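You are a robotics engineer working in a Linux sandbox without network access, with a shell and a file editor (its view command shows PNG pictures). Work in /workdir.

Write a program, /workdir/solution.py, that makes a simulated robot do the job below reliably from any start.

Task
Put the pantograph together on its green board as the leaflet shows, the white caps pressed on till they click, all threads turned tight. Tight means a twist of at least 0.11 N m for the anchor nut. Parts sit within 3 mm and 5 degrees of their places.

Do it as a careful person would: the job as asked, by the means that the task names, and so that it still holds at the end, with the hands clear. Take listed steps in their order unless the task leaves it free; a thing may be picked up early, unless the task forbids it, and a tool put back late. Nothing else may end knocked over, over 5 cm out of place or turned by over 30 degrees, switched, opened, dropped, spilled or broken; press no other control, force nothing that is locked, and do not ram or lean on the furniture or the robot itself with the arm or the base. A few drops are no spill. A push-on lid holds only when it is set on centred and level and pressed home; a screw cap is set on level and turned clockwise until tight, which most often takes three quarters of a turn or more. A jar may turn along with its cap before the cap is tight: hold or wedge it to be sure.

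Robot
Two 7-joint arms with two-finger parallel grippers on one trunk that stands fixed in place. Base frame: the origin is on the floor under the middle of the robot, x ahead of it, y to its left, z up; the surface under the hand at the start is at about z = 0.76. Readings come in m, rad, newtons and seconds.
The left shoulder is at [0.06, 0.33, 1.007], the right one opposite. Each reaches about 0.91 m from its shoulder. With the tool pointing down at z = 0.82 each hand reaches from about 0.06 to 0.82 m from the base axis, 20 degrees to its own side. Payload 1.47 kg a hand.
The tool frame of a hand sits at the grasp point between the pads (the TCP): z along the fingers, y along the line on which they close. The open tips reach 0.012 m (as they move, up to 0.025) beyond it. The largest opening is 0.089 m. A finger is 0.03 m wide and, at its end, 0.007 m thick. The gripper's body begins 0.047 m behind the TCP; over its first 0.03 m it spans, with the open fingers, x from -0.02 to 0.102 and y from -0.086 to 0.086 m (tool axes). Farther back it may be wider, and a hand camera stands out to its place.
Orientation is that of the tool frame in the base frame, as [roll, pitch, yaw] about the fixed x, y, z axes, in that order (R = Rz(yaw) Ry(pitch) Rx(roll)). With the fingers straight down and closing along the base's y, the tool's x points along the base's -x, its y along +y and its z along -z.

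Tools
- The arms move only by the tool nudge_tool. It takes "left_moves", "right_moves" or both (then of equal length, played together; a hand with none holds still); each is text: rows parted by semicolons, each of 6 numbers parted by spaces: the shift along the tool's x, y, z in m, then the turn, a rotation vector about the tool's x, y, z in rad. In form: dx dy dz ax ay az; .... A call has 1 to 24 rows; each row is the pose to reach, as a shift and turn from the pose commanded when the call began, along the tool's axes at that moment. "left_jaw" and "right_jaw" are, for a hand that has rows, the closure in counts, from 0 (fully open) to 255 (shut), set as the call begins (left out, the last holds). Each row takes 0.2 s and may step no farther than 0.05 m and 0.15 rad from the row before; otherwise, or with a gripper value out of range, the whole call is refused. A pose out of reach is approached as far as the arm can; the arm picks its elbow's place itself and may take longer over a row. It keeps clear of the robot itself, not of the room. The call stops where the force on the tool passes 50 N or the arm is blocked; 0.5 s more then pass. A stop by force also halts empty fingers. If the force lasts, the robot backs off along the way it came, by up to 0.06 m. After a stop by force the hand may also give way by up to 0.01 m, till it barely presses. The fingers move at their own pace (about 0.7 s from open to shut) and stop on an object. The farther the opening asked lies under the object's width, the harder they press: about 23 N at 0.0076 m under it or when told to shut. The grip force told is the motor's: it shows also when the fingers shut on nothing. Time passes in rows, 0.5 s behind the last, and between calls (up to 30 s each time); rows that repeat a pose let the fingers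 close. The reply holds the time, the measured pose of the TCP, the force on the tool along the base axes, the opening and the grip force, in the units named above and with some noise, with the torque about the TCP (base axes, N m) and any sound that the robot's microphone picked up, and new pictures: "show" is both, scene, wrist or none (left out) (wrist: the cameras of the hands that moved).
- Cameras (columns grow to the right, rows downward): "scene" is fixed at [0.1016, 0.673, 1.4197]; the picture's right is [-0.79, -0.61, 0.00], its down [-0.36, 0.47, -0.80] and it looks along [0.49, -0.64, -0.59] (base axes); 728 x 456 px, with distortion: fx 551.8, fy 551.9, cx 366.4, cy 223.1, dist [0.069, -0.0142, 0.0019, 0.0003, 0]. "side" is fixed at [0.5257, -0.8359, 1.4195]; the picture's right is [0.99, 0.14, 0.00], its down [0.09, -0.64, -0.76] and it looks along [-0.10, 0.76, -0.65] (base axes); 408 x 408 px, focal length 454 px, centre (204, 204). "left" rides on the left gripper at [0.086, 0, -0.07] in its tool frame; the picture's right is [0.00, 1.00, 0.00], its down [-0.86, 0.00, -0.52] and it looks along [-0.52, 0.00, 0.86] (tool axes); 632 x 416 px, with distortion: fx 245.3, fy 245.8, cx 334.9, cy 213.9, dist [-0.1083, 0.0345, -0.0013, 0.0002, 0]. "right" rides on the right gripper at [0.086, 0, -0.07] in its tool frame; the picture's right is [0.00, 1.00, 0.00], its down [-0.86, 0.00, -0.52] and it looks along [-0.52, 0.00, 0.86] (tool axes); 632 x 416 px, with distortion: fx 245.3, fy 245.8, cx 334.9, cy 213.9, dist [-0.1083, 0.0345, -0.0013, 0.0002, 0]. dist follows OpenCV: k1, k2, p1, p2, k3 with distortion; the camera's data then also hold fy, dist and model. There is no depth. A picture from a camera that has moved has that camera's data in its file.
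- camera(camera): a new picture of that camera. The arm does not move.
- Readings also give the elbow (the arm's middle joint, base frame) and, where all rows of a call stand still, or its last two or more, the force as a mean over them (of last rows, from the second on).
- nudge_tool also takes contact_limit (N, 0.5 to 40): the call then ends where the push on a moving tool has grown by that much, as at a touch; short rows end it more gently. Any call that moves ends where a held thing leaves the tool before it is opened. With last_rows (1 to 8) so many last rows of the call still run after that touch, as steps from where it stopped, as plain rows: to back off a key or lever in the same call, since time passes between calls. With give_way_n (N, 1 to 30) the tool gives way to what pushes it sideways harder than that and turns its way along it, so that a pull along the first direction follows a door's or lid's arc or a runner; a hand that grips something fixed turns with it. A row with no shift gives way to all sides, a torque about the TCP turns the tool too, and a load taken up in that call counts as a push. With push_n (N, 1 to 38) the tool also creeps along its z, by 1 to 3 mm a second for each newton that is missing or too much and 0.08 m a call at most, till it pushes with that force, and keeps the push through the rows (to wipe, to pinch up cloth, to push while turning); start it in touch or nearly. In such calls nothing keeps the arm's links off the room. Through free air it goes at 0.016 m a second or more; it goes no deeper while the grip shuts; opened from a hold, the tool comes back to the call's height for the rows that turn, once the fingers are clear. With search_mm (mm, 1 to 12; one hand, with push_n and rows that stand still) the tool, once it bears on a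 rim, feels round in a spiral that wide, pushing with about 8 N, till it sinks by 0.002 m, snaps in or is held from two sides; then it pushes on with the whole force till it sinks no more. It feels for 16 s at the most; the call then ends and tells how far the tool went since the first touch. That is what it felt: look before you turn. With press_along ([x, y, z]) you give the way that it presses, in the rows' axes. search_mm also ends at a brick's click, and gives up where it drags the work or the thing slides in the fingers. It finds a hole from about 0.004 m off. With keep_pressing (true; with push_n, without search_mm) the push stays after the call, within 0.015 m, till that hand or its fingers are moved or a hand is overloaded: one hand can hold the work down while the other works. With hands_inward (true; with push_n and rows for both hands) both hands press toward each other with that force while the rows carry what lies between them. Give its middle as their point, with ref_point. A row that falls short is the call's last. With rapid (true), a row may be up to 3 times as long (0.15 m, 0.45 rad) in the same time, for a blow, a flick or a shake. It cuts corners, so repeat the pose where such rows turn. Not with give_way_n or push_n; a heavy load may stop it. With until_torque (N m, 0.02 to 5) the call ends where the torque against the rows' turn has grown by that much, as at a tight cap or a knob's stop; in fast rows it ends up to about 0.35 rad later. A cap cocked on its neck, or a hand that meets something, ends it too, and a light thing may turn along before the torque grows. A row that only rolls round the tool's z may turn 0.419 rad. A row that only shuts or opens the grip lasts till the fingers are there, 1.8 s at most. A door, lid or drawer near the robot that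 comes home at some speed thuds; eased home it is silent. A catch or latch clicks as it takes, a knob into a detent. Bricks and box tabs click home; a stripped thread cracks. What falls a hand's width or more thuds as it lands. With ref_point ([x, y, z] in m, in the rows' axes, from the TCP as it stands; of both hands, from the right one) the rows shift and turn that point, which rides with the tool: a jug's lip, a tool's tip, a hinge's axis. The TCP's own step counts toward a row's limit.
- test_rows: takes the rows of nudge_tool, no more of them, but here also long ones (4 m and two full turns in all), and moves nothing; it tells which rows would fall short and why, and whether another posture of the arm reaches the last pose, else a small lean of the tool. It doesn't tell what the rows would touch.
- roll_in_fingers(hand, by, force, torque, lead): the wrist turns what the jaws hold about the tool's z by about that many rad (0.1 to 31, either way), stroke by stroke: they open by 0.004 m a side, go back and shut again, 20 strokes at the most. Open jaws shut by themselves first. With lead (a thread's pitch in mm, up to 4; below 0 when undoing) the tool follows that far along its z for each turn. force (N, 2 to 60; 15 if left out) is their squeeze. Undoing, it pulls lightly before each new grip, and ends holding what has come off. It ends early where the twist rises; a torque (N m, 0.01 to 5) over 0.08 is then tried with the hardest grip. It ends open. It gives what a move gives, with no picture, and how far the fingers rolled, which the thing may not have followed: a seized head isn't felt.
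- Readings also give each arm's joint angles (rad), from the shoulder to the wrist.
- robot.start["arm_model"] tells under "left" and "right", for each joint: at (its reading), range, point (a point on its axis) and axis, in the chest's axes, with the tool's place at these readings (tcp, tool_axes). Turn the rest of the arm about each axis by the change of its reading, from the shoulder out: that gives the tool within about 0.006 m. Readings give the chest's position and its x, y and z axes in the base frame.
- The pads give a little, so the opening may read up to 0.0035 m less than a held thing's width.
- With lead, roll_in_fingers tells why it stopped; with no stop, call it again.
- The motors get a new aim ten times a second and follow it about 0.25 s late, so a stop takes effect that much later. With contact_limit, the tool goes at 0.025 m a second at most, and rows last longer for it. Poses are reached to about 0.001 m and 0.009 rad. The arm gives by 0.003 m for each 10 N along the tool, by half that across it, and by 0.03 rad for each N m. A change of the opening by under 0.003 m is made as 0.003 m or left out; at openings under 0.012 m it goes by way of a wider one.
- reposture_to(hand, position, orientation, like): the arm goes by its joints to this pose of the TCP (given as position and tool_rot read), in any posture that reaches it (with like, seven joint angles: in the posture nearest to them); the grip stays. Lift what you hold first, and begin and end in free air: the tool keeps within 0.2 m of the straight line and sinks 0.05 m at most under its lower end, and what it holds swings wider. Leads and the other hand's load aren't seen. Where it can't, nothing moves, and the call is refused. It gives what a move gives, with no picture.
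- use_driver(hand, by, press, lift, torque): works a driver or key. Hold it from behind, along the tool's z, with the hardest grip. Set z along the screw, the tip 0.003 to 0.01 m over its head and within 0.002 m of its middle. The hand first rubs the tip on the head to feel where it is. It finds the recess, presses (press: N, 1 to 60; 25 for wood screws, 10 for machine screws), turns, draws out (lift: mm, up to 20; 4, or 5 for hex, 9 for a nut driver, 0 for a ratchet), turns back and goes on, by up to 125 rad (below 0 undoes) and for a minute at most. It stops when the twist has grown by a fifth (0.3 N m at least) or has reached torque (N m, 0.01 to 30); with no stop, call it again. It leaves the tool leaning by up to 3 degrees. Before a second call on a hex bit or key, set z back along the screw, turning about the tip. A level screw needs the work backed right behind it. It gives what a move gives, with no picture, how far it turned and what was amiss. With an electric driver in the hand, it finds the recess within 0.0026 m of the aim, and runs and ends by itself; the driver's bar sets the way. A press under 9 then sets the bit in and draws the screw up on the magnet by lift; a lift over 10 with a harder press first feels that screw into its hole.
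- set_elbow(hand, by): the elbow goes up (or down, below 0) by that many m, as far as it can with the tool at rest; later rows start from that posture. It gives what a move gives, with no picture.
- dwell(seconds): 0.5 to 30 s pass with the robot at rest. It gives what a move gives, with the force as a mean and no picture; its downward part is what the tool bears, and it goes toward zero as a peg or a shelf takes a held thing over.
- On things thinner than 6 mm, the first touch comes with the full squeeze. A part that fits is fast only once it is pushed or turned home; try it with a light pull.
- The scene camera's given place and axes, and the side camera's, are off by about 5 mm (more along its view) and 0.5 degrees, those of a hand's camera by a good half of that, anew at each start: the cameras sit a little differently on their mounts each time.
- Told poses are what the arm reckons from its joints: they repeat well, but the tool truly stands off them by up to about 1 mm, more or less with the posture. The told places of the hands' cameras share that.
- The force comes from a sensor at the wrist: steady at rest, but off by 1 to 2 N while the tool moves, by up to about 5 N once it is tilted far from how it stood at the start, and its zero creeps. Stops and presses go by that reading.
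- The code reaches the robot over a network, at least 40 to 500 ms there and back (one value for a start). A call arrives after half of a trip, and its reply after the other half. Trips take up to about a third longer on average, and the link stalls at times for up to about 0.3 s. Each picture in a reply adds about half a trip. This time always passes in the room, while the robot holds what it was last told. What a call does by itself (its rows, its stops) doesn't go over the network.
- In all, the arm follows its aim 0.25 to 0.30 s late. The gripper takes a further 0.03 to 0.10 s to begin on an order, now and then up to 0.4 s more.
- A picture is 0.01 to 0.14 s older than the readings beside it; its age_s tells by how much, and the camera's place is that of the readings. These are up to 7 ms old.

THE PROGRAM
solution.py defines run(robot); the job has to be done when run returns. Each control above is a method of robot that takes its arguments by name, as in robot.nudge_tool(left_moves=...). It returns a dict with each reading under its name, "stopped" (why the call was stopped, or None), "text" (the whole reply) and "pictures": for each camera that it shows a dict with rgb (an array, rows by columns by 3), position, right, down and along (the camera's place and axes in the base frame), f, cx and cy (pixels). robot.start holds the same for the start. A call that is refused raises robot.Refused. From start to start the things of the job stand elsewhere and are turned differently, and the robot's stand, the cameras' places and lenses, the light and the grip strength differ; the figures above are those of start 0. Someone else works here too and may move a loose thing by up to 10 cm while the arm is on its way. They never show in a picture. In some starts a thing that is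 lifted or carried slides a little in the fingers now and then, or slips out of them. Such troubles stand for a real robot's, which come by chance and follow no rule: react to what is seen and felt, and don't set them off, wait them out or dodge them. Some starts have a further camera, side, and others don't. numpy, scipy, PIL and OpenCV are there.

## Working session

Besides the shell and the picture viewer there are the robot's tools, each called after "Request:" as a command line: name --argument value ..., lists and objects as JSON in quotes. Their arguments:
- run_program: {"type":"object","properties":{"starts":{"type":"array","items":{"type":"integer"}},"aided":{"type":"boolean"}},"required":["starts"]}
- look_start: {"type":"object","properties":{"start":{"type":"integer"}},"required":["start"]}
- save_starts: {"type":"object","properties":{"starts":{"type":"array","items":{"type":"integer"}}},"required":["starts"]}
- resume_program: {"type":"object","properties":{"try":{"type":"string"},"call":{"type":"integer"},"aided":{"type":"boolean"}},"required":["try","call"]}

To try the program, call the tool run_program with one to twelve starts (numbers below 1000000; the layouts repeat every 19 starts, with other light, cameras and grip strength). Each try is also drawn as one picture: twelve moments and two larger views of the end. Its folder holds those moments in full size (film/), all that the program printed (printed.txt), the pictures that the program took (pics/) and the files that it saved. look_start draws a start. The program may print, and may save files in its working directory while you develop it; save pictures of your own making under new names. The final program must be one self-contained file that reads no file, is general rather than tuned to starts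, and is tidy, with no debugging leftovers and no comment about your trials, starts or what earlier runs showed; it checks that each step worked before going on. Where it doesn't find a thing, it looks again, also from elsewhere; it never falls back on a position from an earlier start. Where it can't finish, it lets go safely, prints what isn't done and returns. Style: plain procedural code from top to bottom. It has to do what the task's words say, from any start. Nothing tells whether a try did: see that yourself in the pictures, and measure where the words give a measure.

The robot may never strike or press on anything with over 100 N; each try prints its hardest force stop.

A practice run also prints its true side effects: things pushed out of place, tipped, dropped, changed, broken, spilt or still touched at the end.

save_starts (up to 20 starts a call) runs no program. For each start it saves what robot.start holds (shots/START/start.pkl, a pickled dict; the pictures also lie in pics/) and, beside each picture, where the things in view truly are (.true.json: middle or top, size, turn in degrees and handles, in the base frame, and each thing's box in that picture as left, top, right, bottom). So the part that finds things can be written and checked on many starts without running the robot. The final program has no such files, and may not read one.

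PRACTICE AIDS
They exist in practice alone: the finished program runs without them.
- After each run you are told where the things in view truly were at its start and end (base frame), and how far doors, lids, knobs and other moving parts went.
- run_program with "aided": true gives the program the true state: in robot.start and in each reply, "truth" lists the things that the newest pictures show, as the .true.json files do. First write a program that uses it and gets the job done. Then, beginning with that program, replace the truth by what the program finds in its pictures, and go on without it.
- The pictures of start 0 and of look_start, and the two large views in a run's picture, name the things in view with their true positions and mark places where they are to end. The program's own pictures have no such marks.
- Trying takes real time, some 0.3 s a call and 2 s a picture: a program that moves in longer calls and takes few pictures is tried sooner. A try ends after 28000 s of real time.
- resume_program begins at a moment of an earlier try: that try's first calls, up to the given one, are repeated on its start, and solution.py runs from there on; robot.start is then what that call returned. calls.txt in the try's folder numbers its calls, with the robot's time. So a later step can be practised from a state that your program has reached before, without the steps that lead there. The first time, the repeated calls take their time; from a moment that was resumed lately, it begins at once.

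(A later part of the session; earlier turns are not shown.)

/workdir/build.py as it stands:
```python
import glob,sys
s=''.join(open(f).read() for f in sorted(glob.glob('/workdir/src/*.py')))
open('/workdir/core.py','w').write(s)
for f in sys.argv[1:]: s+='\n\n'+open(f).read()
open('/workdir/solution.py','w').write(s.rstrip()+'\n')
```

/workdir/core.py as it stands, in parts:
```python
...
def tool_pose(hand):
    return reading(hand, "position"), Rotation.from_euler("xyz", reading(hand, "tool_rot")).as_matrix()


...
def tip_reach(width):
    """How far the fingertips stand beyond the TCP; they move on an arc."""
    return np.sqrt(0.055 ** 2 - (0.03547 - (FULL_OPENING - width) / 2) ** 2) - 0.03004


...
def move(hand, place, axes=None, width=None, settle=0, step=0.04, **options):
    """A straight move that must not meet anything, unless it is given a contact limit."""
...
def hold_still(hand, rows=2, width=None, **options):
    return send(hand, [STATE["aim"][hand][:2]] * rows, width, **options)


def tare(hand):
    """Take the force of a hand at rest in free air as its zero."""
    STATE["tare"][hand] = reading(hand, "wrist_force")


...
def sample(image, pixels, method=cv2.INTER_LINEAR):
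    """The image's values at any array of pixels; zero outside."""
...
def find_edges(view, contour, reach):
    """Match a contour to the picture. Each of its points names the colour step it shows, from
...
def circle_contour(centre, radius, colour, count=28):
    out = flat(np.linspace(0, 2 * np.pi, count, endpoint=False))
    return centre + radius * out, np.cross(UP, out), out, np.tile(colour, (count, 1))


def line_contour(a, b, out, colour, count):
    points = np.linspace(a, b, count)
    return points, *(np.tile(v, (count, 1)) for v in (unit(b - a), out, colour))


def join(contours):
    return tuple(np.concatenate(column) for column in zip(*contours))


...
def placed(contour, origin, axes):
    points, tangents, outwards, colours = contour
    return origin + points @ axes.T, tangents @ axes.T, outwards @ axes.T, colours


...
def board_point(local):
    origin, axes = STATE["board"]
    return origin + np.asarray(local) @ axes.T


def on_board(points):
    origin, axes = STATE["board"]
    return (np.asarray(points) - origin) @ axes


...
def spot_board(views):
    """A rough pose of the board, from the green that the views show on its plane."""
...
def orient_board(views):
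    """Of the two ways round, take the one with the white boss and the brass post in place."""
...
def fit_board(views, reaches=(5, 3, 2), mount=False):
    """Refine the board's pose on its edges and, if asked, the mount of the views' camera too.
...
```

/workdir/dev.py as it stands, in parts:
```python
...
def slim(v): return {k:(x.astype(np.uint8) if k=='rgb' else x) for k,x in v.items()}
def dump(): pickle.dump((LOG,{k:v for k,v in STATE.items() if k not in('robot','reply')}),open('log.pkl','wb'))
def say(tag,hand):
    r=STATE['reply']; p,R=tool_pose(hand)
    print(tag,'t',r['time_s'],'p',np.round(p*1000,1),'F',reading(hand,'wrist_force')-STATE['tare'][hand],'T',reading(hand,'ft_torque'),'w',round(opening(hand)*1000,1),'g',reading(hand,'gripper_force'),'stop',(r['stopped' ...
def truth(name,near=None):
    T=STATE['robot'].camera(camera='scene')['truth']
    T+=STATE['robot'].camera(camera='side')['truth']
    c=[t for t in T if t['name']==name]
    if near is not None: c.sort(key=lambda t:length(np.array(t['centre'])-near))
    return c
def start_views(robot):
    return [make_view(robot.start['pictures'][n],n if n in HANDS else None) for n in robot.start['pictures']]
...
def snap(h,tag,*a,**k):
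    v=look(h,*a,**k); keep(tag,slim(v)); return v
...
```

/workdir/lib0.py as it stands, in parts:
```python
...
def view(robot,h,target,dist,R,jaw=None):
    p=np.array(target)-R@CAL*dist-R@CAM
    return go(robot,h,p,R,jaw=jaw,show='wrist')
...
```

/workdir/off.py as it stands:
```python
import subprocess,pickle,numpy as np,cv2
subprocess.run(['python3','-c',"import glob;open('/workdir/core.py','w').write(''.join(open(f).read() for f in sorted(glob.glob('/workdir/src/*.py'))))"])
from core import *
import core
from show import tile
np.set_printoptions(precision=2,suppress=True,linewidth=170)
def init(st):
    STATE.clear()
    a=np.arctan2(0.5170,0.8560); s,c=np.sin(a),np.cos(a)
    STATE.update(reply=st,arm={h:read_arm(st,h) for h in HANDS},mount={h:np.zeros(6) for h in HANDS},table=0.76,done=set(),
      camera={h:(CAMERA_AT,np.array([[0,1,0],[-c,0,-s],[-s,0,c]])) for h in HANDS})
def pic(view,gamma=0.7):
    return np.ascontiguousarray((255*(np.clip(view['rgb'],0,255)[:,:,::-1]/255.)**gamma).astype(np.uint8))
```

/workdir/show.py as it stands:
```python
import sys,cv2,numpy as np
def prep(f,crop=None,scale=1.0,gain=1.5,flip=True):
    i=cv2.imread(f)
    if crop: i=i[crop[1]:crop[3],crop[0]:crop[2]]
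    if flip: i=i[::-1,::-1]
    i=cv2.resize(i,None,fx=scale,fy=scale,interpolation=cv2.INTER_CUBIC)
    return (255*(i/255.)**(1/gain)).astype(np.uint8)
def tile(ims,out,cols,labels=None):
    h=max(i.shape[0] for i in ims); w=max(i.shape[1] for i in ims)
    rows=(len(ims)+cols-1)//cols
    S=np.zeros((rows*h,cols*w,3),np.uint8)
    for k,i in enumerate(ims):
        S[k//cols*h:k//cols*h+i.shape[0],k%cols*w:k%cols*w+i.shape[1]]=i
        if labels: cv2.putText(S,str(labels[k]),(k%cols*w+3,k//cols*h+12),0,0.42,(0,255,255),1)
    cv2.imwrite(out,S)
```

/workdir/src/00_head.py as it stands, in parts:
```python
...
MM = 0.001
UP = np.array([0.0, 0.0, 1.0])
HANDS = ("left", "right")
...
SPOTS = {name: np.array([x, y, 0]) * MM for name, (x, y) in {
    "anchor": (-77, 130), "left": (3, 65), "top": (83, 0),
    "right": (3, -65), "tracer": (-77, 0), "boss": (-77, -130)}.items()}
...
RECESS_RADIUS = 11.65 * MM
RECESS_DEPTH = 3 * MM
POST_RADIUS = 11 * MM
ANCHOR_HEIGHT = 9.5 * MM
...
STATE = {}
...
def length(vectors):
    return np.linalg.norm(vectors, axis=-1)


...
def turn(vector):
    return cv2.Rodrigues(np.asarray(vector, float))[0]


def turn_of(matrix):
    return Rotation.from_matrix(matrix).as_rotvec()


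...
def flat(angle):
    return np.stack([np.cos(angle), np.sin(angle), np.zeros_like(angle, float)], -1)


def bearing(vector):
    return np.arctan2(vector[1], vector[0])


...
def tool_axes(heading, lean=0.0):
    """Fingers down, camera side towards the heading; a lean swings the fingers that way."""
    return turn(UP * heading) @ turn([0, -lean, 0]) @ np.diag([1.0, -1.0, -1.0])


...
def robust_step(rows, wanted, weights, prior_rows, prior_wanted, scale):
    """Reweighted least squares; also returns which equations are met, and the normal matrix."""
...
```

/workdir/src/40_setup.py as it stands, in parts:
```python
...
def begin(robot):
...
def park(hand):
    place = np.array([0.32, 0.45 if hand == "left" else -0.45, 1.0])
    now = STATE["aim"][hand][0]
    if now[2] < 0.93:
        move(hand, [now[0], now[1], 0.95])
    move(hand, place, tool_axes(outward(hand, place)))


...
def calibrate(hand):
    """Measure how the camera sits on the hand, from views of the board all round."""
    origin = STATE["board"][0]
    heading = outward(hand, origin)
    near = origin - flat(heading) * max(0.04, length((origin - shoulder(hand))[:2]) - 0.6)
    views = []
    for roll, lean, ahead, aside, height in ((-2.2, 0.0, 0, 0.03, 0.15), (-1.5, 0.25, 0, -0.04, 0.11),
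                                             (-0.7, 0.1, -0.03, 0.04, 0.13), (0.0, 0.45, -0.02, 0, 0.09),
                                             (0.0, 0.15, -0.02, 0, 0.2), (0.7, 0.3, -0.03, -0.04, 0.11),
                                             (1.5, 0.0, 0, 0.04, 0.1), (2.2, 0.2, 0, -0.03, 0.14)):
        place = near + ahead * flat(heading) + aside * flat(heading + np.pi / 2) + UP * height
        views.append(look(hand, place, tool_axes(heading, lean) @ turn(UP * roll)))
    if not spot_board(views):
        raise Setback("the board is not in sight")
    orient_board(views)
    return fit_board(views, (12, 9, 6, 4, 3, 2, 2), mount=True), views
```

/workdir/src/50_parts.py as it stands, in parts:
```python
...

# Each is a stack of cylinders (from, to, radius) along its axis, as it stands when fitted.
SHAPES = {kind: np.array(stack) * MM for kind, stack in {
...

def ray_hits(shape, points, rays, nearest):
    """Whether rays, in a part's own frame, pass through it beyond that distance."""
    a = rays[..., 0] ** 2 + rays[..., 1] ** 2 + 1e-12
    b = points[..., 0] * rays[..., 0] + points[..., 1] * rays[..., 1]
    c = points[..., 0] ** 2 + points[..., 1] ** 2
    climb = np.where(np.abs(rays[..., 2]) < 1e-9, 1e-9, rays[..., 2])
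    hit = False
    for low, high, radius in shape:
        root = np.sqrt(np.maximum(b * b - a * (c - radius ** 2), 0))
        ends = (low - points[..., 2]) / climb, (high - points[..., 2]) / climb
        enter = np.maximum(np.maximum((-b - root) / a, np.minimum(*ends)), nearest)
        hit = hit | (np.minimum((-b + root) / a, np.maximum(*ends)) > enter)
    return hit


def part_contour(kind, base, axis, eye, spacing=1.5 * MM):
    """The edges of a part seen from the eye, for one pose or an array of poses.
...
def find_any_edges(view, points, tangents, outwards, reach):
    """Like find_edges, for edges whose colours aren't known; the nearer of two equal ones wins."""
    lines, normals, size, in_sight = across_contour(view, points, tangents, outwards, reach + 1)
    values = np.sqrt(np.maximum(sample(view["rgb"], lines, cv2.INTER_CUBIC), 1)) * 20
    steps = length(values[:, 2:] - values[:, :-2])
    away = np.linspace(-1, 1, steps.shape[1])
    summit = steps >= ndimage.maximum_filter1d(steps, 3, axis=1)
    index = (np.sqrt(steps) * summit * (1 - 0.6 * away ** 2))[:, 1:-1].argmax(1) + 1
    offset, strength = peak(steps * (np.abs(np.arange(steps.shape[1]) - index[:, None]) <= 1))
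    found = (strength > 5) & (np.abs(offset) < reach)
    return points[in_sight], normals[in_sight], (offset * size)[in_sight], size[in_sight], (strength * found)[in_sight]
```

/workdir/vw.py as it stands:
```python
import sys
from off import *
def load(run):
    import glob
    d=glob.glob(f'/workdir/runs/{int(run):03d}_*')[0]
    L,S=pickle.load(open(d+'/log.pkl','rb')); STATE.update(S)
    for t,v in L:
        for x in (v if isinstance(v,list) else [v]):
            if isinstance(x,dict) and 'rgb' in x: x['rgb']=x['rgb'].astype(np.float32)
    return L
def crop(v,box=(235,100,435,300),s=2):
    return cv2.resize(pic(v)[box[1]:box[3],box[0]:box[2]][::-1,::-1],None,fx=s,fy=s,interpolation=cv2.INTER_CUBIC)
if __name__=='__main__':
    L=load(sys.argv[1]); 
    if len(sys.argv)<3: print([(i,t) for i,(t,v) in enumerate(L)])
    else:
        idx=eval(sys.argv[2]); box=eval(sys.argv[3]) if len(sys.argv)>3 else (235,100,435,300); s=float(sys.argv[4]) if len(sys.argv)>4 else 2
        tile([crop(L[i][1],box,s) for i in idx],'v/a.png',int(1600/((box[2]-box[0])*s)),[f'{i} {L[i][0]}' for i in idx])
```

View /workdir/v/a.png

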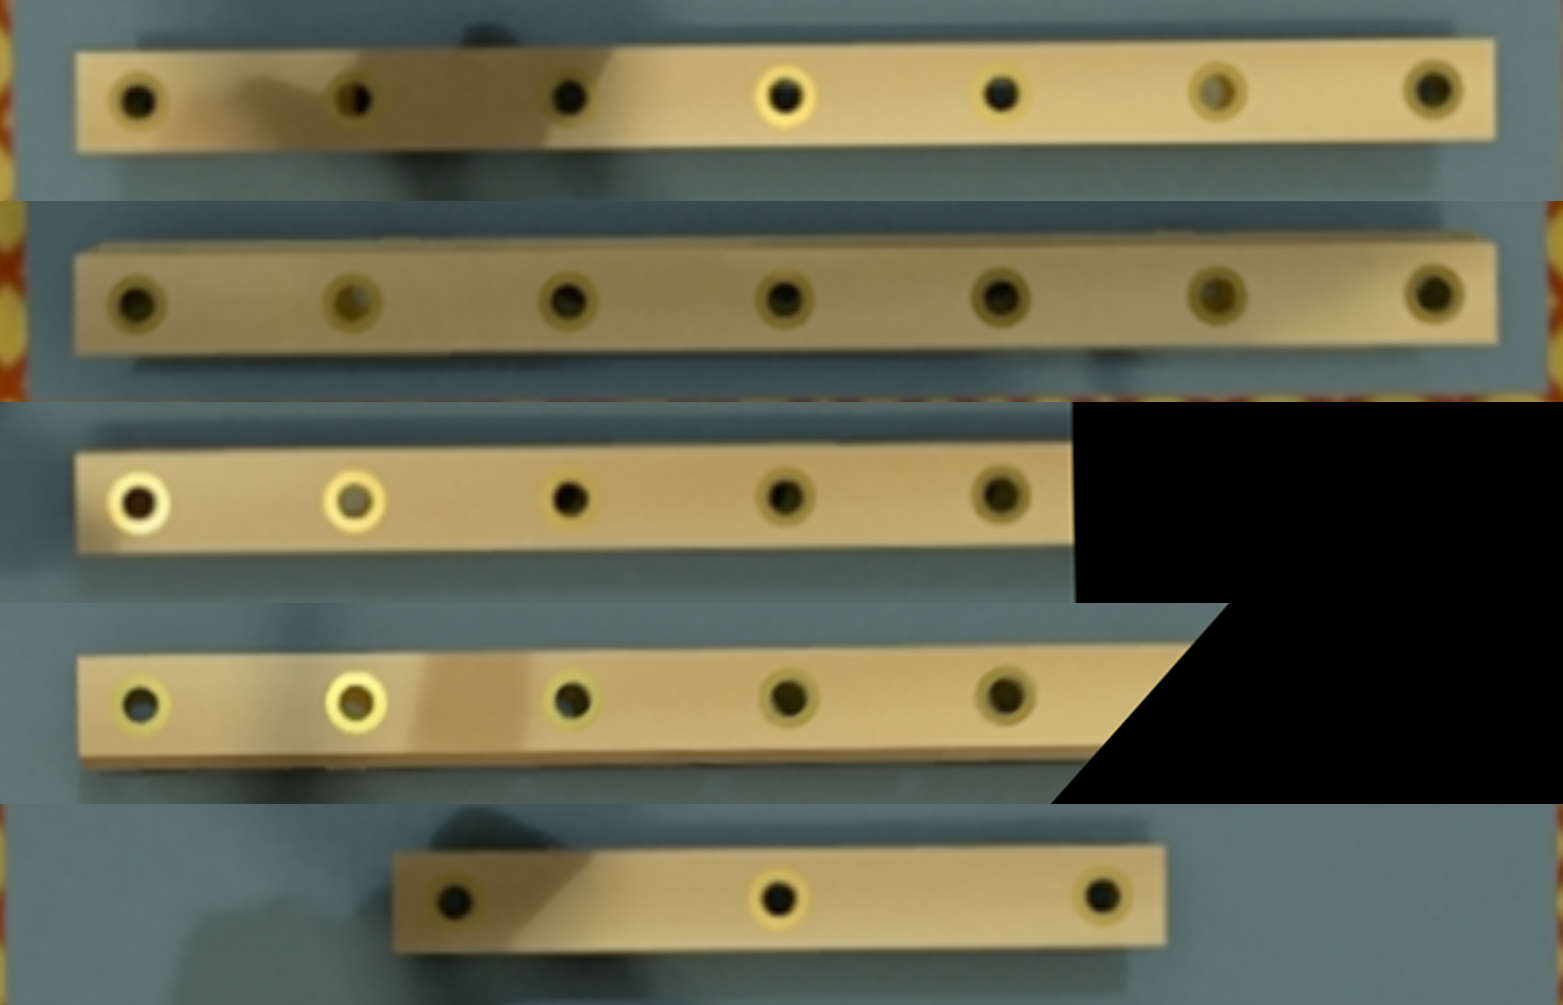

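```bash
cd /workdir && python3 - <<'E'
s=open('src/50_parts.py').read()
a=s.index('# Each is a stack'); b=s.index('def ray_hits')
s=s[:a]+'''# Each is a stack of cylinders (from, to, radius) up its axis, from the middle of the widest one.
SHAPES = {kind: np.array(stack) * MM for kind, stack in {
    "foot": [(-7, 7, 11), (7, 25, 2.4)],
    "tracer": [(-7, 7, 11), (7, 25, 2.4)],
    "cap": [(-6.5, 6.5, 9)],
    "nut": [(-3.5, 3.5, 11), (-8.5, -3.5, 6)],
    "ring": [(-5.5, 5.5, 13)],
    "holder": [(-8.5, 8.5, 7), (-23, -8.5, 2.7), (8.5, 22.5, 2.3)]}.items()}
BORES = {"cap": [(-6.5 * MM, 2.4 * MM)], "nut": [(-8.5 * MM, 2.2 * MM), (3.5 * MM, 2.2 * MM)],
         "ring": [(-5.5 * MM, 2.7 * MM), (5.5 * MM, 2.7 * MM)]}
ARM_HOLES = {"long": np.linspace(-103.1, 103.1, 7) * MM, "short": np.linspace(-51.55, 51.55, 3) * MM}
ARM_HALF = {"long": np.array([113.1, 8, 2.5]) * MM, "short": np.array([61.55, 8, 2.5]) * MM}


'''+s[b:]
s=s.replace('''    values = np.sqrt(np.maximum(sample(view["rgb"], lines, cv2.INTER_CUBIC), 1)) * 20
    steps = length(values[:, 2:] - values[:, :-2])
''','''    values = sample(view["rgb"], lines, cv2.INTER_CUBIC)
    steps = length(values[:, 2:] - values[:, :-2])
''').replace('''    found = (strength > 5) & (np.abs(offset) < reach)
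    return points[in_sight], normals[in_sight], (offset * size)[in_sight], size[in_sight], (strength * found)[in_sight]
''','''    trust = np.clip(strength / 12, 0, 1) * (strength > 3) * (np.abs(offset) < reach)
    return points[in_sight], normals[in_sight], (offset * size)[in_sight], size[in_sight], trust[in_sight]
''')
s+='''

def arm_contour(kind, eye):
    """The outline and the holes of a wooden arm, in its own frame like the eye."""
    half, parts = ARM_HALF[kind], []
    for axis in (0, 1):
        for side in (-1, 1):
            out, along = np.eye(3)[axis] * side, np.eye(3)[1 - axis] * (half[1 - axis] - 1.5 * MM)
            middle = out * half[axis] + UP * half[2] * (-1 if eye @ out > half[axis] else 1)
            parts.append(line_contour(middle - along, middle + along, out, [-0.9, -0.3, 0.3], 8 + 24 * axis))
    for x in ARM_HOLES[kind]:
        parts.append(circle_contour(np.array([x, 0, half[2]]), 2.75 * MM, [0.75, 0.65, 0], 14))
    return join(parts)


def edges_of(kind, pose, view, reach):
    origin, axes = pose
    if kind in ARM_HOLES:
        return find_edges(view, placed(arm_contour(kind, (view["place"] - origin) @ axes), *pose), reach)
    points, tangents, outwards, visible, _ = part_contour(kind, origin, axes[:, 2], view["place"], MM)
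    return find_any_edges(view, points[visible], tangents[visible], outwards[visible], reach)


def fit_pose(kind, pose, views, spread, frame=np.eye(3), reaches=(4, 3, 2, 2)):
    """Refine a part's pose on its edges. The spread tells how far it may be off, along and about
    the frame's axes. Returns the pose and the share of its edges that are in place."""
    origin, axes = pose
    prior = np.kron(np.eye(2), frame.T) / np.asarray(spread)[:, None]
    for reach in reaches:
        points, normals, offsets, size, trust = join(edges_of(kind, (origin, axes), view, reach) for view in views)
        drift = np.r_[origin - pose[0], turn_of(axes @ pose[1].T)]
        step, met, _ = robust_step(np.c_[normals, np.cross(points - origin, normals)], offsets,
                                   trust / (0.8 * size), prior, -prior @ drift, 0.35 * reach)
        origin, axes = origin + step[:3], turn(step[3:]) @ axes
    return (origin, axes), (met * trust).sum() / max(len(trust), 30)
'''
open('src/50_parts.py','w').write(s)
s=open('src/00_head.py').read().replace('RECESS_DEPTH = 3','RECESS_DEPTH = 5').replace('POST_RADIUS = 11 *','POST_RADIUS = 11.3 *'); open('src/00_head.py','w').write(s)
s=open('src/40_setup.py').read()
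a=s.index('    for roll, lean, ahead'); b=s.index('        place = near')
s=s[:a]+'''    for roll, lean, ahead, aside, height in ((-2.2, 0.0, 0, 0.1, 0.15), (-1.5, 0.25, 0, -0.08, 0.11),
                                             (-0.7, 0.1, -0.03, 0.1, 0.13), (0.0, 0.45, -0.02, -0.1, 0.09),
                                             (0.0, 0.15, -0.02, 0, 0.2), (0.7, 0.3, -0.03, 0.08, 0.11),
                                             (1.5, 0.0, 0, -0.1, 0.1), (2.2, 0.2, 0, 0.08, 0.14)):
'''+s[b:]
s=s.replace('aside * flat(heading + np.pi / 2)','aside * STATE["board"][1][:, 1]')
open('src/40_setup.py','w').write(s)
E
cat >> dev.py <<'E'
def to_tool(v,pose): return (pose[0]-v['tool'])@v['tool_axes'], v['tool_axes'].T@pose[1]
def from_tool(v,g): return v['tool']+v['tool_axes']@g[0], v['tool_axes']@g[1]
def up(h,z=0.87):
    p=STATE['aim'][h][0]
    if p[2]<z: move(h,[p[0],p[1],z])
def vpick(h,kind,c,heading,tip_below,size,axes=np.eye(3),margin=0.012):
    R=tool_axes(heading); c=np.array(c,float)
    up(h); move(h,[c[0],c[1],0.87],R,width=size+margin)
    v=snap(h,'above '+kind,[c[0],c[1],0.828]); tare(h)
    pose,q=fit_pose(kind,(c,axes),[v],[.005,.005,.0002,.001,.001,.1]); print(kind,'seen',(pose[0]-c)*1000,q)
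    if kind in ARM_HOLES: R=tool_axes(bearing(pose[1][:,0]))
    g=pose[0]-UP*tip_below+UP*tip_reach(size)
    move(h,g,R,settle=2,step=0.01,contact_limit=8)
    hold_still(h,4,width=0); say('gripped',h)
    v=snap(h,'gripped '+kind)
    pose,q=fit_pose(kind,pose,[v],[.005,.005,.0001,.001,.001,.1]); grip=to_tool(v,pose); print('   in hand',grip[0]*1000,q)
    v=snap(h,'lifted '+kind,g+UP*0.07)
    pose,q=fit_pose(kind,from_tool(v,grip),[v],[.003,.001,.0001,.005,.03,.02],v['tool_axes']); g2=to_tool(v,pose); print('   lifted',g2[0]*1000,turn_of(g2[1]@grip[1].T)*1000,q)
    return g2 if kind in ARM_HOLES else (g2[0],grip[1])
def vover(h,kind,grip,local,yaw,height):
    """hover with the part's origin that much over a board point; returns function giving tool pose"""
    def pose(extra):
        if yaw is None: R=STATE['aim'][h][1]
        else: R=STATE['board'][1]@turn(UP*yaw)@grip[1].T
        return board_point(local+extra)-R@grip[0],R
    p,R=pose(UP*height)
    up(h); move(h,[p[0],p[1],0.87],R)
    v=snap(h,'over '+kind,*pose(UP*(height+0.03))); b0=STATE['board']
    print('   board',fit_board([v],(8,5,3,2)),(STATE['board'][0]-b0[0])*1000,turn_of(STATE['board'][1]@b0[1].T)*1000)
    v2=snap(h,'near '+kind,*pose(UP*height)); tare(h); b0=STATE['board']
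    print('   board',fit_board([v,v2]),(STATE['board'][0]-b0[0])*1000,turn_of(STATE['board'][1]@b0[1].T)*1000)
    return pose
def where(h,grip):
    p,R=tool_pose(h); return on_board(p+R@grip[0])*1000
def lower(h,pose,grip,off,limit=3,below=0.002):
    move(h,*pose(np.r_[off,-below]),step=0.002,contact_limit=limit); say('touch',h); print('   at',where(h,grip))
def release(h,tag,size):
    hold_still(h,3,width=size+0.012)
    return snap(h,'released '+tag,STATE['aim'][h][0]+UP*0.04)
E
cat > x.py <<'E'
def run(robot):
    begin(robot)
    views=start_views(robot)
    spot_board(views); orient_board(views)
    park('right'); park('left')
    for h in HANDS:
        r,v=calibrate(h); print(h,r,STATE['mount'][h]*1000,STATE['board'][0]*1000,turn_of(STATE['board'][1])*1000)
        if h=='left': park(h)
    h='right'
    for name,c,hd,off in (('top',(0.566,-0.225),-np.pi/2,(0,0)),('left',(0.445,-0.207),0.5,(0.001,0)),('right',(0.622,-0.366),0,(0,0.0015)),('tracer',(0.466,-0.323),0.3,(0.0,0.0))):
        kind='tracer' if name=='tracer' else 'foot'
        grip=vpick(h,kind,(*c,0.773),hd,0.001,0.022)
        pose=vover(h,kind,grip,SPOTS[name]+UP*0.002,None,0.009)
        lower(h,pose,grip,off)
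        if name=='right':
            hold_still(h,10,push_n=4,give_way_n=1); say('give',h); print('   at',where(h,grip))
        v=release(h,name,0.022); STATE['done'].add('foot '+name)
        print(name,truth('tracer foot' if name=='tracer' else 'pivot foot',board_point(SPOTS[name]))[0])
    park(h); h='left'
    for k,(kind,c,a,b,z) in enumerate((('long',(0.511,0.405),'anchor','top',0.0095),('short',(0.51,0.305),'tracer','right',0.0095),('long',(0.51,0.355),'boss','top',0.0147),('short',(0.51,0.255),'tracer','left',0.0147))):
        grip=vpick(h,kind,(*c,0.7765),0,0.0015,0.016)
        pose=vover(h,kind,grip,(SPOTS[a]+SPOTS[b])/2+UP*(z+0.0025),bearing(SPOTS[b]-SPOTS[a]),0.031-z)
        lower(h,pose,grip,(0,0))
        v=release(h,kind,0.016); STATE['done'].add(f'arm {k+1}')
        print(k,truth(kind+' arm',board_point((SPOTS[a]+SPOTS[b])/2))[0])
    park(h)
    dump()
E
python3 build.py dev.py x.py
```

```text
(no output)
```

Request:
run_program --starts '[6]' --aided true

```text
start 6: the program crashed; ended at 258 s after 113 calls; force stops 0; side effects: none; picture: runs/012_start6/film.png
truly, at the start (base frame, m): setting board middle [0.534, 0.022, 0.778], turned -94.0 degrees; pivot foot middle [0.566, -0.225, 0.782], turned -91.0 degrees; pivot foot middle [0.445, -0.207, 0.782], turned 34.0 degrees; pivot foot middle [0.622, -0.366, 0.782], turned -74.0 degrees; tracer foot middle [0.466, -0.323, 0.782], turned -130.0 degrees; long arm middle [0.511, 0.405, 0.776], turned 0.0 degrees; long arm middle [0.51, 0.355, 0.776], turned 0.0 degrees; short arm middle [0.51, 0.305, 0.776], turned 0.0 degrees; short arm middle [0.51, 0.255, 0.776], turned 0.0 degrees; lead holder middle [0.584, -0.342, 0.773], turned -24.0 degrees; ring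 weight middle [0.396, -0.315, 0.771], turned 80.0 degrees; pivot cap middle [0.526, -0.252, 0.772], turned 113.0 degrees; pivot cap middle [0.392, -0.237, 0.772], turned 55.0 degrees; pivot cap middle [0.671, -0.253, 0.766], turned 169.0 degrees; pivot cap middle [0.565, -0.175, 0.772], turned 28.0 degrees; anchor nut middle [0.494, -0.207, 0.772], turned -172.0 degrees
truly, at the end (base frame, m): setting board middle [0.534, 0.022, 0.778], turned -94.0 degrees; pivot foot middle [0.617, 0.016, 0.783], turned -89.0 degrees; pivot foot middle [0.541, 0.086, 0.783], turned 39.0 degrees; pivot foot middle [0.532, -0.043, 0.783], turned -75.0 degrees; tracer foot middle [0.457, 0.028, 0.783], turned -130.0 degrees; long arm middle [0.541, 0.086, 0.783], turned -43.0 degrees; long arm middle [0.51, 0.355, 0.776], turned 0.0 degrees; short arm middle [0.503, 0.036, 0.78], turned -38.0 degrees; short arm middle [0.51, 0.255, 0.776], turned 0.0 degrees; lead holder middle [0.584, -0.342, 0.773], turned -24.0 degrees; ring weight middle [0.396, -0.315, 0.771], turned 80.0 degrees; pivot cap middle [0.526, -0.252, 0.772], turned 113.0 degrees; pivot cap middle [0.392, -0.237, 0.772], turned 55.0 degrees; pivot cap middle [0.671, -0.253, 0.766], turned 169.0 degrees; pivot cap middle [0.565, -0.175, 0.772], turned 28.0 degrees; anchor nut middle [0.494, -0.207, 0.772], turned -172.0 degrees
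68  0.04 25.11] [ -1.26 -83.16  -1.72] 0.62693846
   board (np.float64(0.8282208588957055), np.float64(0.00016991725566862771)) [-0.18  0.41  0.12] [-1.1  -0.67  1.8 ]
   board (np.float64(0.75), np.float64(0.0001499614512832664)) [-0.08 -0.05  0.04] [ 0.54 -0.01 -0.55]
touch t 198.4 p [459.6  28.3 803.4] F [-0.2 -0.2  0.4] T [-0.04  0.05 -0.01] w 21.6 g 24.8 stop stopped in row 4 (right hand): the force on the tool changed by as much as was asked; the  []
   at [-77.16  -0.25   6.47]
tracer {'name': 'tracer foot', 'centre': [0.457, 0.028, 0.783], 'size': [0.022, 0.022, 0.032], 'yaw': -130.0, 'tilt': 0, 'foot_top_z': [0.767, 0.799]}
long seen [ 0.58 -0.62  0.33] 0.9821428571428571
gripped t 219.0 p [511.6 404.6 800.2] F [0.2 0.2 0.1] T [0.02 0.04 0.  ] w 16.0 g 25.4 stop  []
   in hand [-0.64  0.05 23.09] 1.0
   lifted [-0.68  0.07 23.07] [-0.04  1.22 -0.75] 0.9384615384615385
   board (np.float64(0.5909090909090909), np.float64(0.00035567631855763196)) [-0.25 -1.98  0.38] [ 0.48  0.37 -2.24]
   board (np.float64(0.5588235294117647), np.float64(0.00030907244101427325)) [-0.08  0.2  -0.1 ] [ 0.07  0.19 -1.48]
touch t 233.3 p [541.4  84.1 807.2] F [-0.1  0.   0.1] T [ 0.03  0.   -0.02] w 16.0 g 24.6 stop stopped in row 12 (left hand): the force on the tool changed by as much as was asked; the  []
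   at [ 2.38 64.51 11.96]
0 {'name': 'long arm', 'centre': [0.541, 0.086, 0.783], 'size': [0.226, 0.016, 0.005], 'yaw': -43.0, 'tilt': 0, 'foot_top_z': [0.781, 0.786]}
short seen [ 0.44 -0.57  0.01] 0.9344262295081968
gripped t 249.5 p [511.  305.  800.4] F [ 0.2 -0.2  0.1] T [ 0.05  0.01 -0.01] w 16.0 g 24.9 stop  []
   in hand [-0.95  0.04 23.64] 0.875
   lifted [-1.25  0.07 23.61] [ -0.01 -18.51  -0.16] 0.8375
Traceback (most recent call last):
  File "solution.py", line 771, in run
    pose=vover(h,kind,grip,(SPOTS[a]+SPOTS[b])/2+UP*(z+0.0025),bearing(SPOTS[b]-SPOTS[a]),0.031-z)
  File "solution.py", line 735, in vover
    up(h); move(h,[p[0],p[1],0.87],R)
           ~~~~^^^^^^^^^^^^^^^^^^^^^^
  File "solution.py", line 245, in move
    raise Setback(f"the {hand} hand was stopped: {reply['stopped']}")
<run_path>.Setback: the left hand was stopped: stopped in row 8 (left hand): the held thing left the tool; the commanded pose is now the measured one
```

```bash
cd /workdir && cut -c1-150 runs/012_start6/printed.txt | sed 's/np.float64//g'
```

```text
left ((0.8195825049701789), (3.0007438549069762e-05)) [-0.53  0.87  0.63  3.1  -1.5   1.13] [534.03  21.12 772.  ] [ -1.42  -1.89 
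right ((0.8739172281039461), (2.990465330231647e-05)) [-0.72  1.15 -1.4   2.35 -1.8   1.67] [534.34  22.23 772.  ] [ -0.11  -2.97 
foot seen [ 0.05  0.77 -0.11] 0.7296483
gripped t 87.8 p [ 566.2 -224.8  797.2] F [-0.4 -0.2  0.3] T [-0.04 -0.01  0.  ] w 22.0 g 25.1 stop  []
   in hand [-1.14  0.14 24.66] 0.56233275
   lifted [-0.93  0.06 24.65] [ 0.16 11.34 -0.04] 0.6362116
   board ((0.8859649122807017), (0.00011641030837025849)) [-0.11  0.12 -0.22] [0.79 3.88 0.2 ]
   board ((0.7766497461928934), (9.24221847169552e-05)) [-0.03 -0.09 -0.12] [ 0.27 -1.25  0.03]
touch t 101.5 p [617.4  16.1 802.4] F [0.1 0.2 0.4] T [-0.07  0.02  0.  ] w 22.0 g 25.0 stop stopped in row 5 (right hand): the force on the tool chan
   at [83.35  0.7   6.07]
top {'name': 'pivot foot', 'centre': [0.617, 0.017, 0.783], 'size': [0.022, 0.022, 0.032], 'yaw': -89.0, 'tilt': 0, 'foot_top_z': [0.767, 0.799]}
foot seen [ 0.51  0.33 -0.16] 0.692133
gripped t 119.3 p [ 445.8 -207.   797. ] F [0.4 0.  0.1] T [-0.07  0.03  0.  ] w 22.0 g 25.1 stop  []
   in hand [ 0.4   0.04 24.3 ] 0.58971566
   lifted [-1.9  -0.02 24.32] [  0.52 -86.55   0.69] 0.57543164
   board ((0.9081632653061225), (6.7436407105519e-05)) [ 0.01 -0.12  0.15] [-1.39  0.3  -0.03]
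   board ((0.8396501457725948), (5.1348527852954655e-05)) [-0.13 -0.01  0.02] [-0.51  0.57  0.57]
touch t 133.1 p [543.1  87.8 802.7] F [-0.3 -0.4  0.1] T [-0.06 -0.02  0.  ] w 22.0 g 24.7 stop stopped in row 4 (right hand): the force on the tool c
   at [ 2.79 65.1   6.63]
left {'name': 'pivot foot', 'centre': [0.541, 0.086, 0.783], 'size': [0.022, 0.022, 0.032], 'yaw': 39.0, 'tilt': 0, 'foot_top_z': [0.767, 0.799]}
foot seen [-0.51 -0.   -0.11] 0.5943324
gripped t 150.8 p [ 621.8 -366.6  797.2] F [-0.2  0.2 -0.2] T [-0.05  0.02 -0.01] w 21.6 g 24.7 stop  []
   in hand [ 1.02 -0.04 24.67] 0.5605204
   lifted [ 1.1  -0.08 24.67] [-0.55  3.79 -0.06] 0.511981
   board ((0.8287292817679558), (0.00011459614284172124)) [ 0.23 -0.12 -0.16] [ 1.03 -0.4   0.37]
   board ((0.7927631578947368), (0.00010314456611670168)) [-0.03 -0.16  0.04] [ 0.49  0.1  -1.65]
touch t 164.9 p [531.8 -42.4 802.1] F [-0.1  0.   0.1] T [-0.02  0.03  0.  ] w 21.6 g 24.6 stop stopped in row 5 (right hand): the force on the tool c
   at [  3.19 -64.13   5.76]
give t 167.9 p [531.7 -43.1 798. ] F [0.4 0.2 3.4] T [-0.02  0.01 -0.01] w 21.6 g 24.8 stop  []
   at [  3.21 -64.73   1.67]
right {'name': 'pivot foot', 'centre': [0.532, -0.043, 0.783], 'size': [0.022, 0.022, 0.032], 'yaw': -75.0, 'tilt': 0, 'foot_top_z': [0.767, 0.799]}
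tracer seen [1.18 0.08 0.  ] 0.6674469
gripped t 184.3 p [ 467.5 -323.3  797.7] F [-0.2 -0.2  0. ] T [-0.02  0.   -0.01] w 21.6 g 24.5 stop  []
   in hand [-0.48 -0.04 25.09] 0.6141166
   lifted [-2.68  0.04 25.11] [ -1.26 -83.16  -1.72] 0.62693846
   board ((0.8282208588957055), (0.00016991725566862771)) [-0.18  0.41  0.12] [-1.1  -0.67  1.8 ]
   board ((0.75), (0.0001499614512832664)) [-0.08 -0.05  0.04] [ 0.54 -0.01 -0.55]
touch t 198.4 p [459.6  28.3 803.4] F [-0.2 -0.2  0.4] T [-0.04  0.05 -0.01] w 21.6 g 24.8 stop stopped in row 4 (right hand): the force on the tool c
   at [-77.16  -0.25   6.47]
tracer {'name': 'tracer foot', 'centre': [0.457, 0.028, 0.783], 'size': [0.022, 0.022, 0.032], 'yaw': -130.0, 'tilt': 0, 'foot_top_z': [0.767, 0.799]}
long seen [ 0.58 -0.62  0.33] 0.9821428571428571
gripped t 219.0 p [511.6 404.6 800.2] F [0.2 0.2 0.1] T [0.02 0.04 0.  ] w 16.0 g 25.4 stop  []
   in hand [-0.64  0.05 23.09] 1.0
   lifted [-0.68  0.07 23.07] [-0.04  1.22 -0.75] 0.9384615384615385
   board ((0.5909090909090909), (0.00035567631855763196)) [-0.25 -1.98  0.38] [ 0.48  0.37 -2.24]
   board ((0.5588235294117647), (0.00030907244101427325)) [-0.08  0.2  -0.1 ] [ 0.07  0.19 -1.48]
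touch t 233.3 p [541.4  84.1 807.2] F [-0.1  0.   0.1] T [ 0.03  0.   -0.02] w 16.0 g 24.6 stop stopped in row 12 (left hand): the force on the tool c
   at [ 2.38 64.51 11.96]
0 {'name': 'long arm', 'centre': [0.541, 0.086, 0.783], 'size': [0.226, 0.016, 0.005], 'yaw': -43.0, 'tilt': 0, 'foot_top_z': [0.781, 0.786]}
short seen [ 0.44 -0.57  0.01] 0.9344262295081968
gripped t 249.5 p [511.  305.  800.4] F [ 0.2 -0.2  0.1] T [ 0.05  0.01 -0.01] w 16.0 g 24.9 stop  []
   in hand [-0.95  0.04 23.64] 0.875
   lifted [-1.25  0.07 23.61] [ -0.01 -18.51  -0.16] 0.8375
Traceback (most recent call last):
  File "solution.py", line 771, in run
    pose=vover(h,kind,grip,(SPOTS[a]+SPOTS[b])/2+UP*(z+0.0025),bearing(SPOTS[b]-SPOTS[a]),0.031-z)
  File "solution.py", line 735, in vover
    up(h); move(h,[p[0],p[1],0.87],R)
           ~~~~^^^^^^^^^^^^^^^^^^^^^^
  File "solution.py", line 245, in move
    raise Setback(f"the {hand} hand was stopped: {reply['stopped']}")
<run_path>.Setback: the left hand was stopped: stopped in row 8 (left hand): the held thing left the tool; the commanded pose is now the measured one
```

```bash
cd /workdir && python3 vw.py 12 2>&1 | tail -1; ls runs/012_start6 runs/012_start6/film; tail -5 runs/012_start6/calls.txt | cut -c1-200; ls runs/012_start6/pics | grep png | tail -36 | tr '\n' ' '
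```

```text
FileNotFoundError: [Errno 2] No such file or directory: '/workdir/runs/012_start6/log.pkl'
runs/012_start6:
calls.txt
film
film.png
pics
printed.txt
solution.py

runs/012_start6/film:
00_0s.png
01_18s.png
02_42s.png
03_59s.png
04_77s.png
05_95s.png
06_119s.png
07_138s.png
08_163s.png
09_182s.png
10_226s.png
11_258s.png
109 249.5 s nudge_tool
110 250.9 s nudge_tool
111 253.4 s nudge_tool
112 254.8 s nudge_tool
113 257.6 s nudge_tool
056_side.png 060_right.png 064_right.png 065_right.png 069_right.png 070_right.png 074_right.png 075_scene.png 076_side.png 079_right.png 083_right.png 084_right.png 088_right.png 089_right.png 094_right.png 096_scene.png 097_side.png 100_right.png 104_right.png 105_right.png 109_right.png 110_right.png 113_right.png 114_scene.png 115_side.png 119_left.png 123_left.png 124_left.png 127_left.png 128_left.png 131_left.png 132_scene.png 133_side.png 136_left.png 139_left.png 141_left.png 
```

View /workdir/runs/012_start6/film.png

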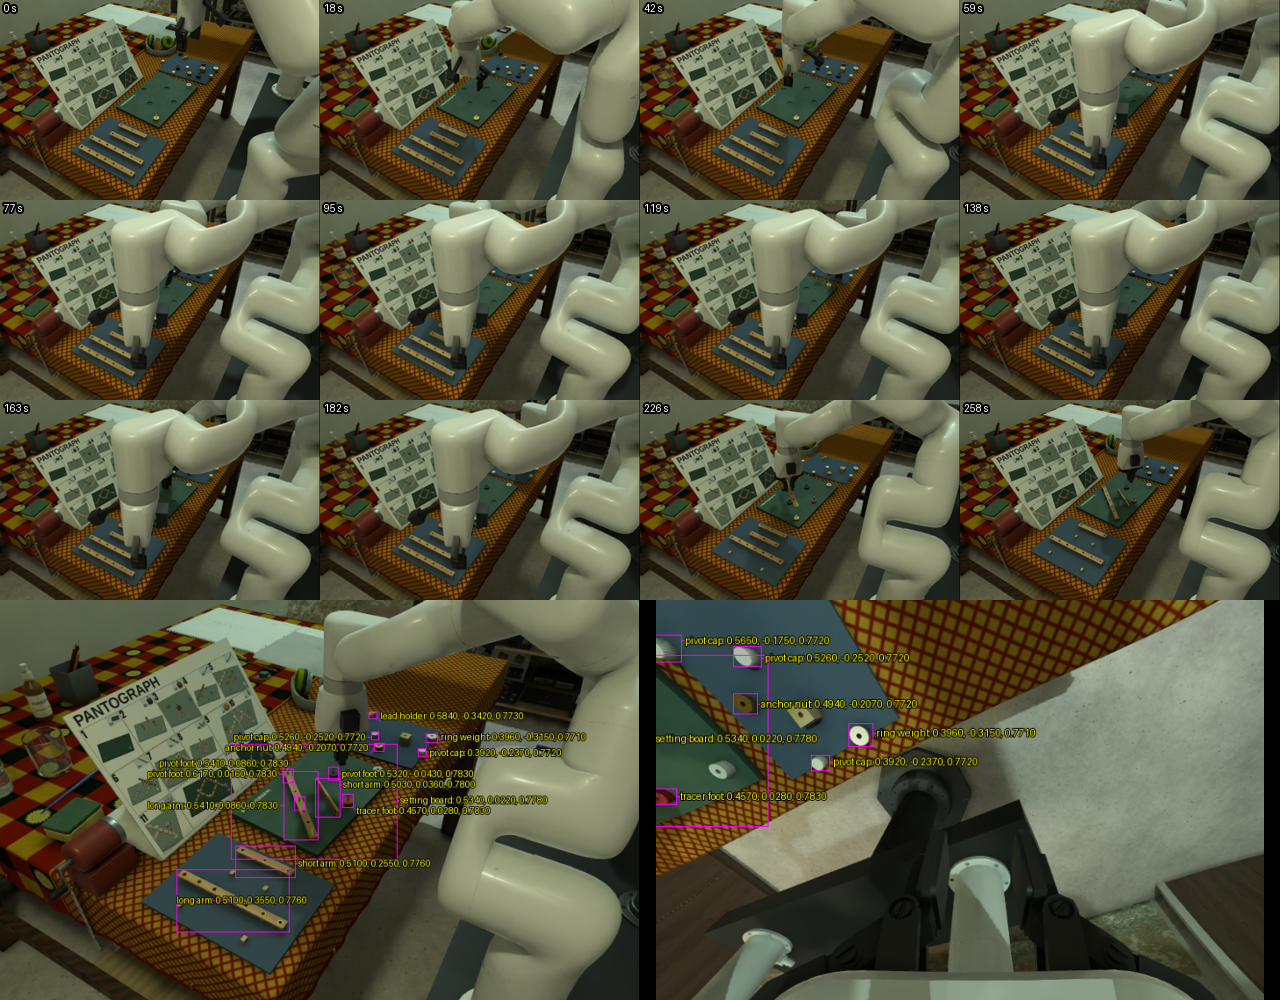

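```bash
cd /workdir && python3 - <<'E'
from show import *
d='runs/012_start6/pics/'
n=['064_right','065_right','070_right','104_right','105_right','110_right']
tile([prep(d+k+'.png',(290,205,380,300),2.9) for k in n],'v/a.png',6,n)
n=['139_left','141_left','128_left']
tile([prep(d+k+'.png',(130,0,540,416),1.25) for k in n],'v/b.png',3,n)
a=cv2.imread('v/a.png');b=cv2.imread('v/b.png'); w=min(a.shape[1],b.shape[1]); cv2.imwrite('v/a.png',np.vstack([a[:,:w],b[:,:w]]))
E
```

```text
(no output)
```

View /workdir/v/a.png

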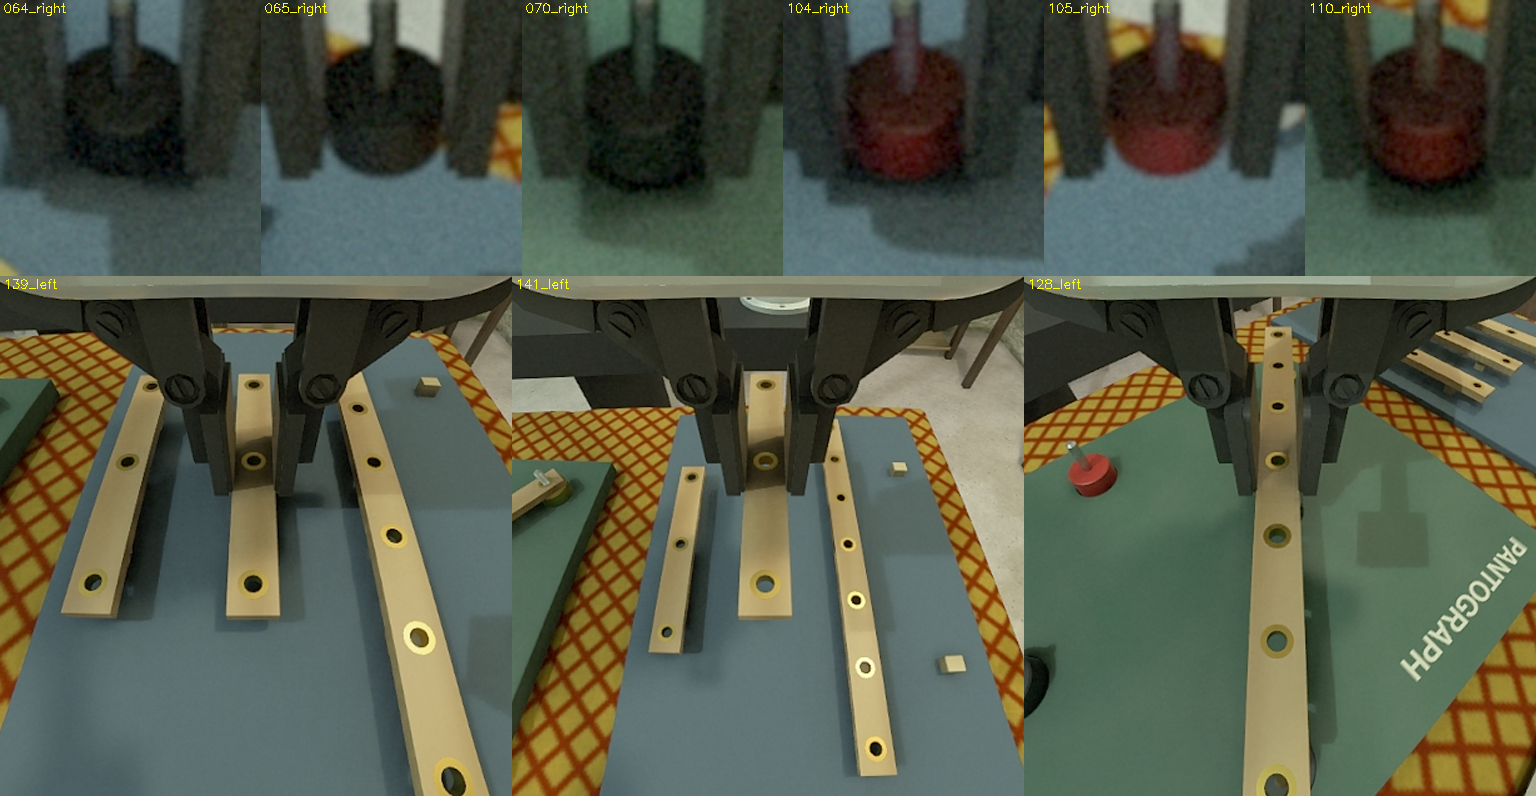

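```bash
cd /workdir && python3 - <<'E'
s=open('dev.py').read()
s=s.replace("[.005,.005,.0002,.001,.001,.1]); print(kind","[.005,.005,.001 if kind in ARM_HOLES else .0002,.001,.001,.1]); print(kind")
s=s.replace("[.005,.005,.0001,.001,.001,.1]); grip=","[.005,.005,.001 if kind in ARM_HOLES else .0001,.001,.001,.1]); grip=")
s=s.replace("[.003,.001,.0001,.005,.03,.02],v['tool_axes'])","[.003,.001,.001,.005,.03,.02] if kind in ARM_HOLES else [.003,.001,.0001,.001,.001,.02],v['tool_axes'])")
s=s.replace("def up(h,z=0.87)","def up(h,z=0.85)").replace("0.87],R","0.85],R").replace("g+UP*0.07)\n    pose,q","g+UP*0.05)\n    pose,q")
s=s.replace("def dump(): pickle","def dump(): STATE['last']={k:v for k,v in STATE['reply'].items() if k!='pictures'}; pickle")
s+='''
def resume(robot,path):
    L,S=pickle.load(open(path,'rb')); STATE.update(S); STATE.update(robot=robot,reply=robot.start)
def run(robot):
    try: main(robot)
    finally: dump()
'''
open('dev.py','w').write(s)
s=open('x.py').read().replace('def run(','def main(')
s=s.replace("(0.001,0)","(0,0)").replace("(0,0.0015)","(0,0)").replace("if name=='right':","if True:").replace("0,0.0015,0.016)","0,0.0055,0.016)").replace("    dump()\n","")
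open('x.py','w').write(s)
E
python3 build.py dev.py x.py
```

```text
(no output)
```

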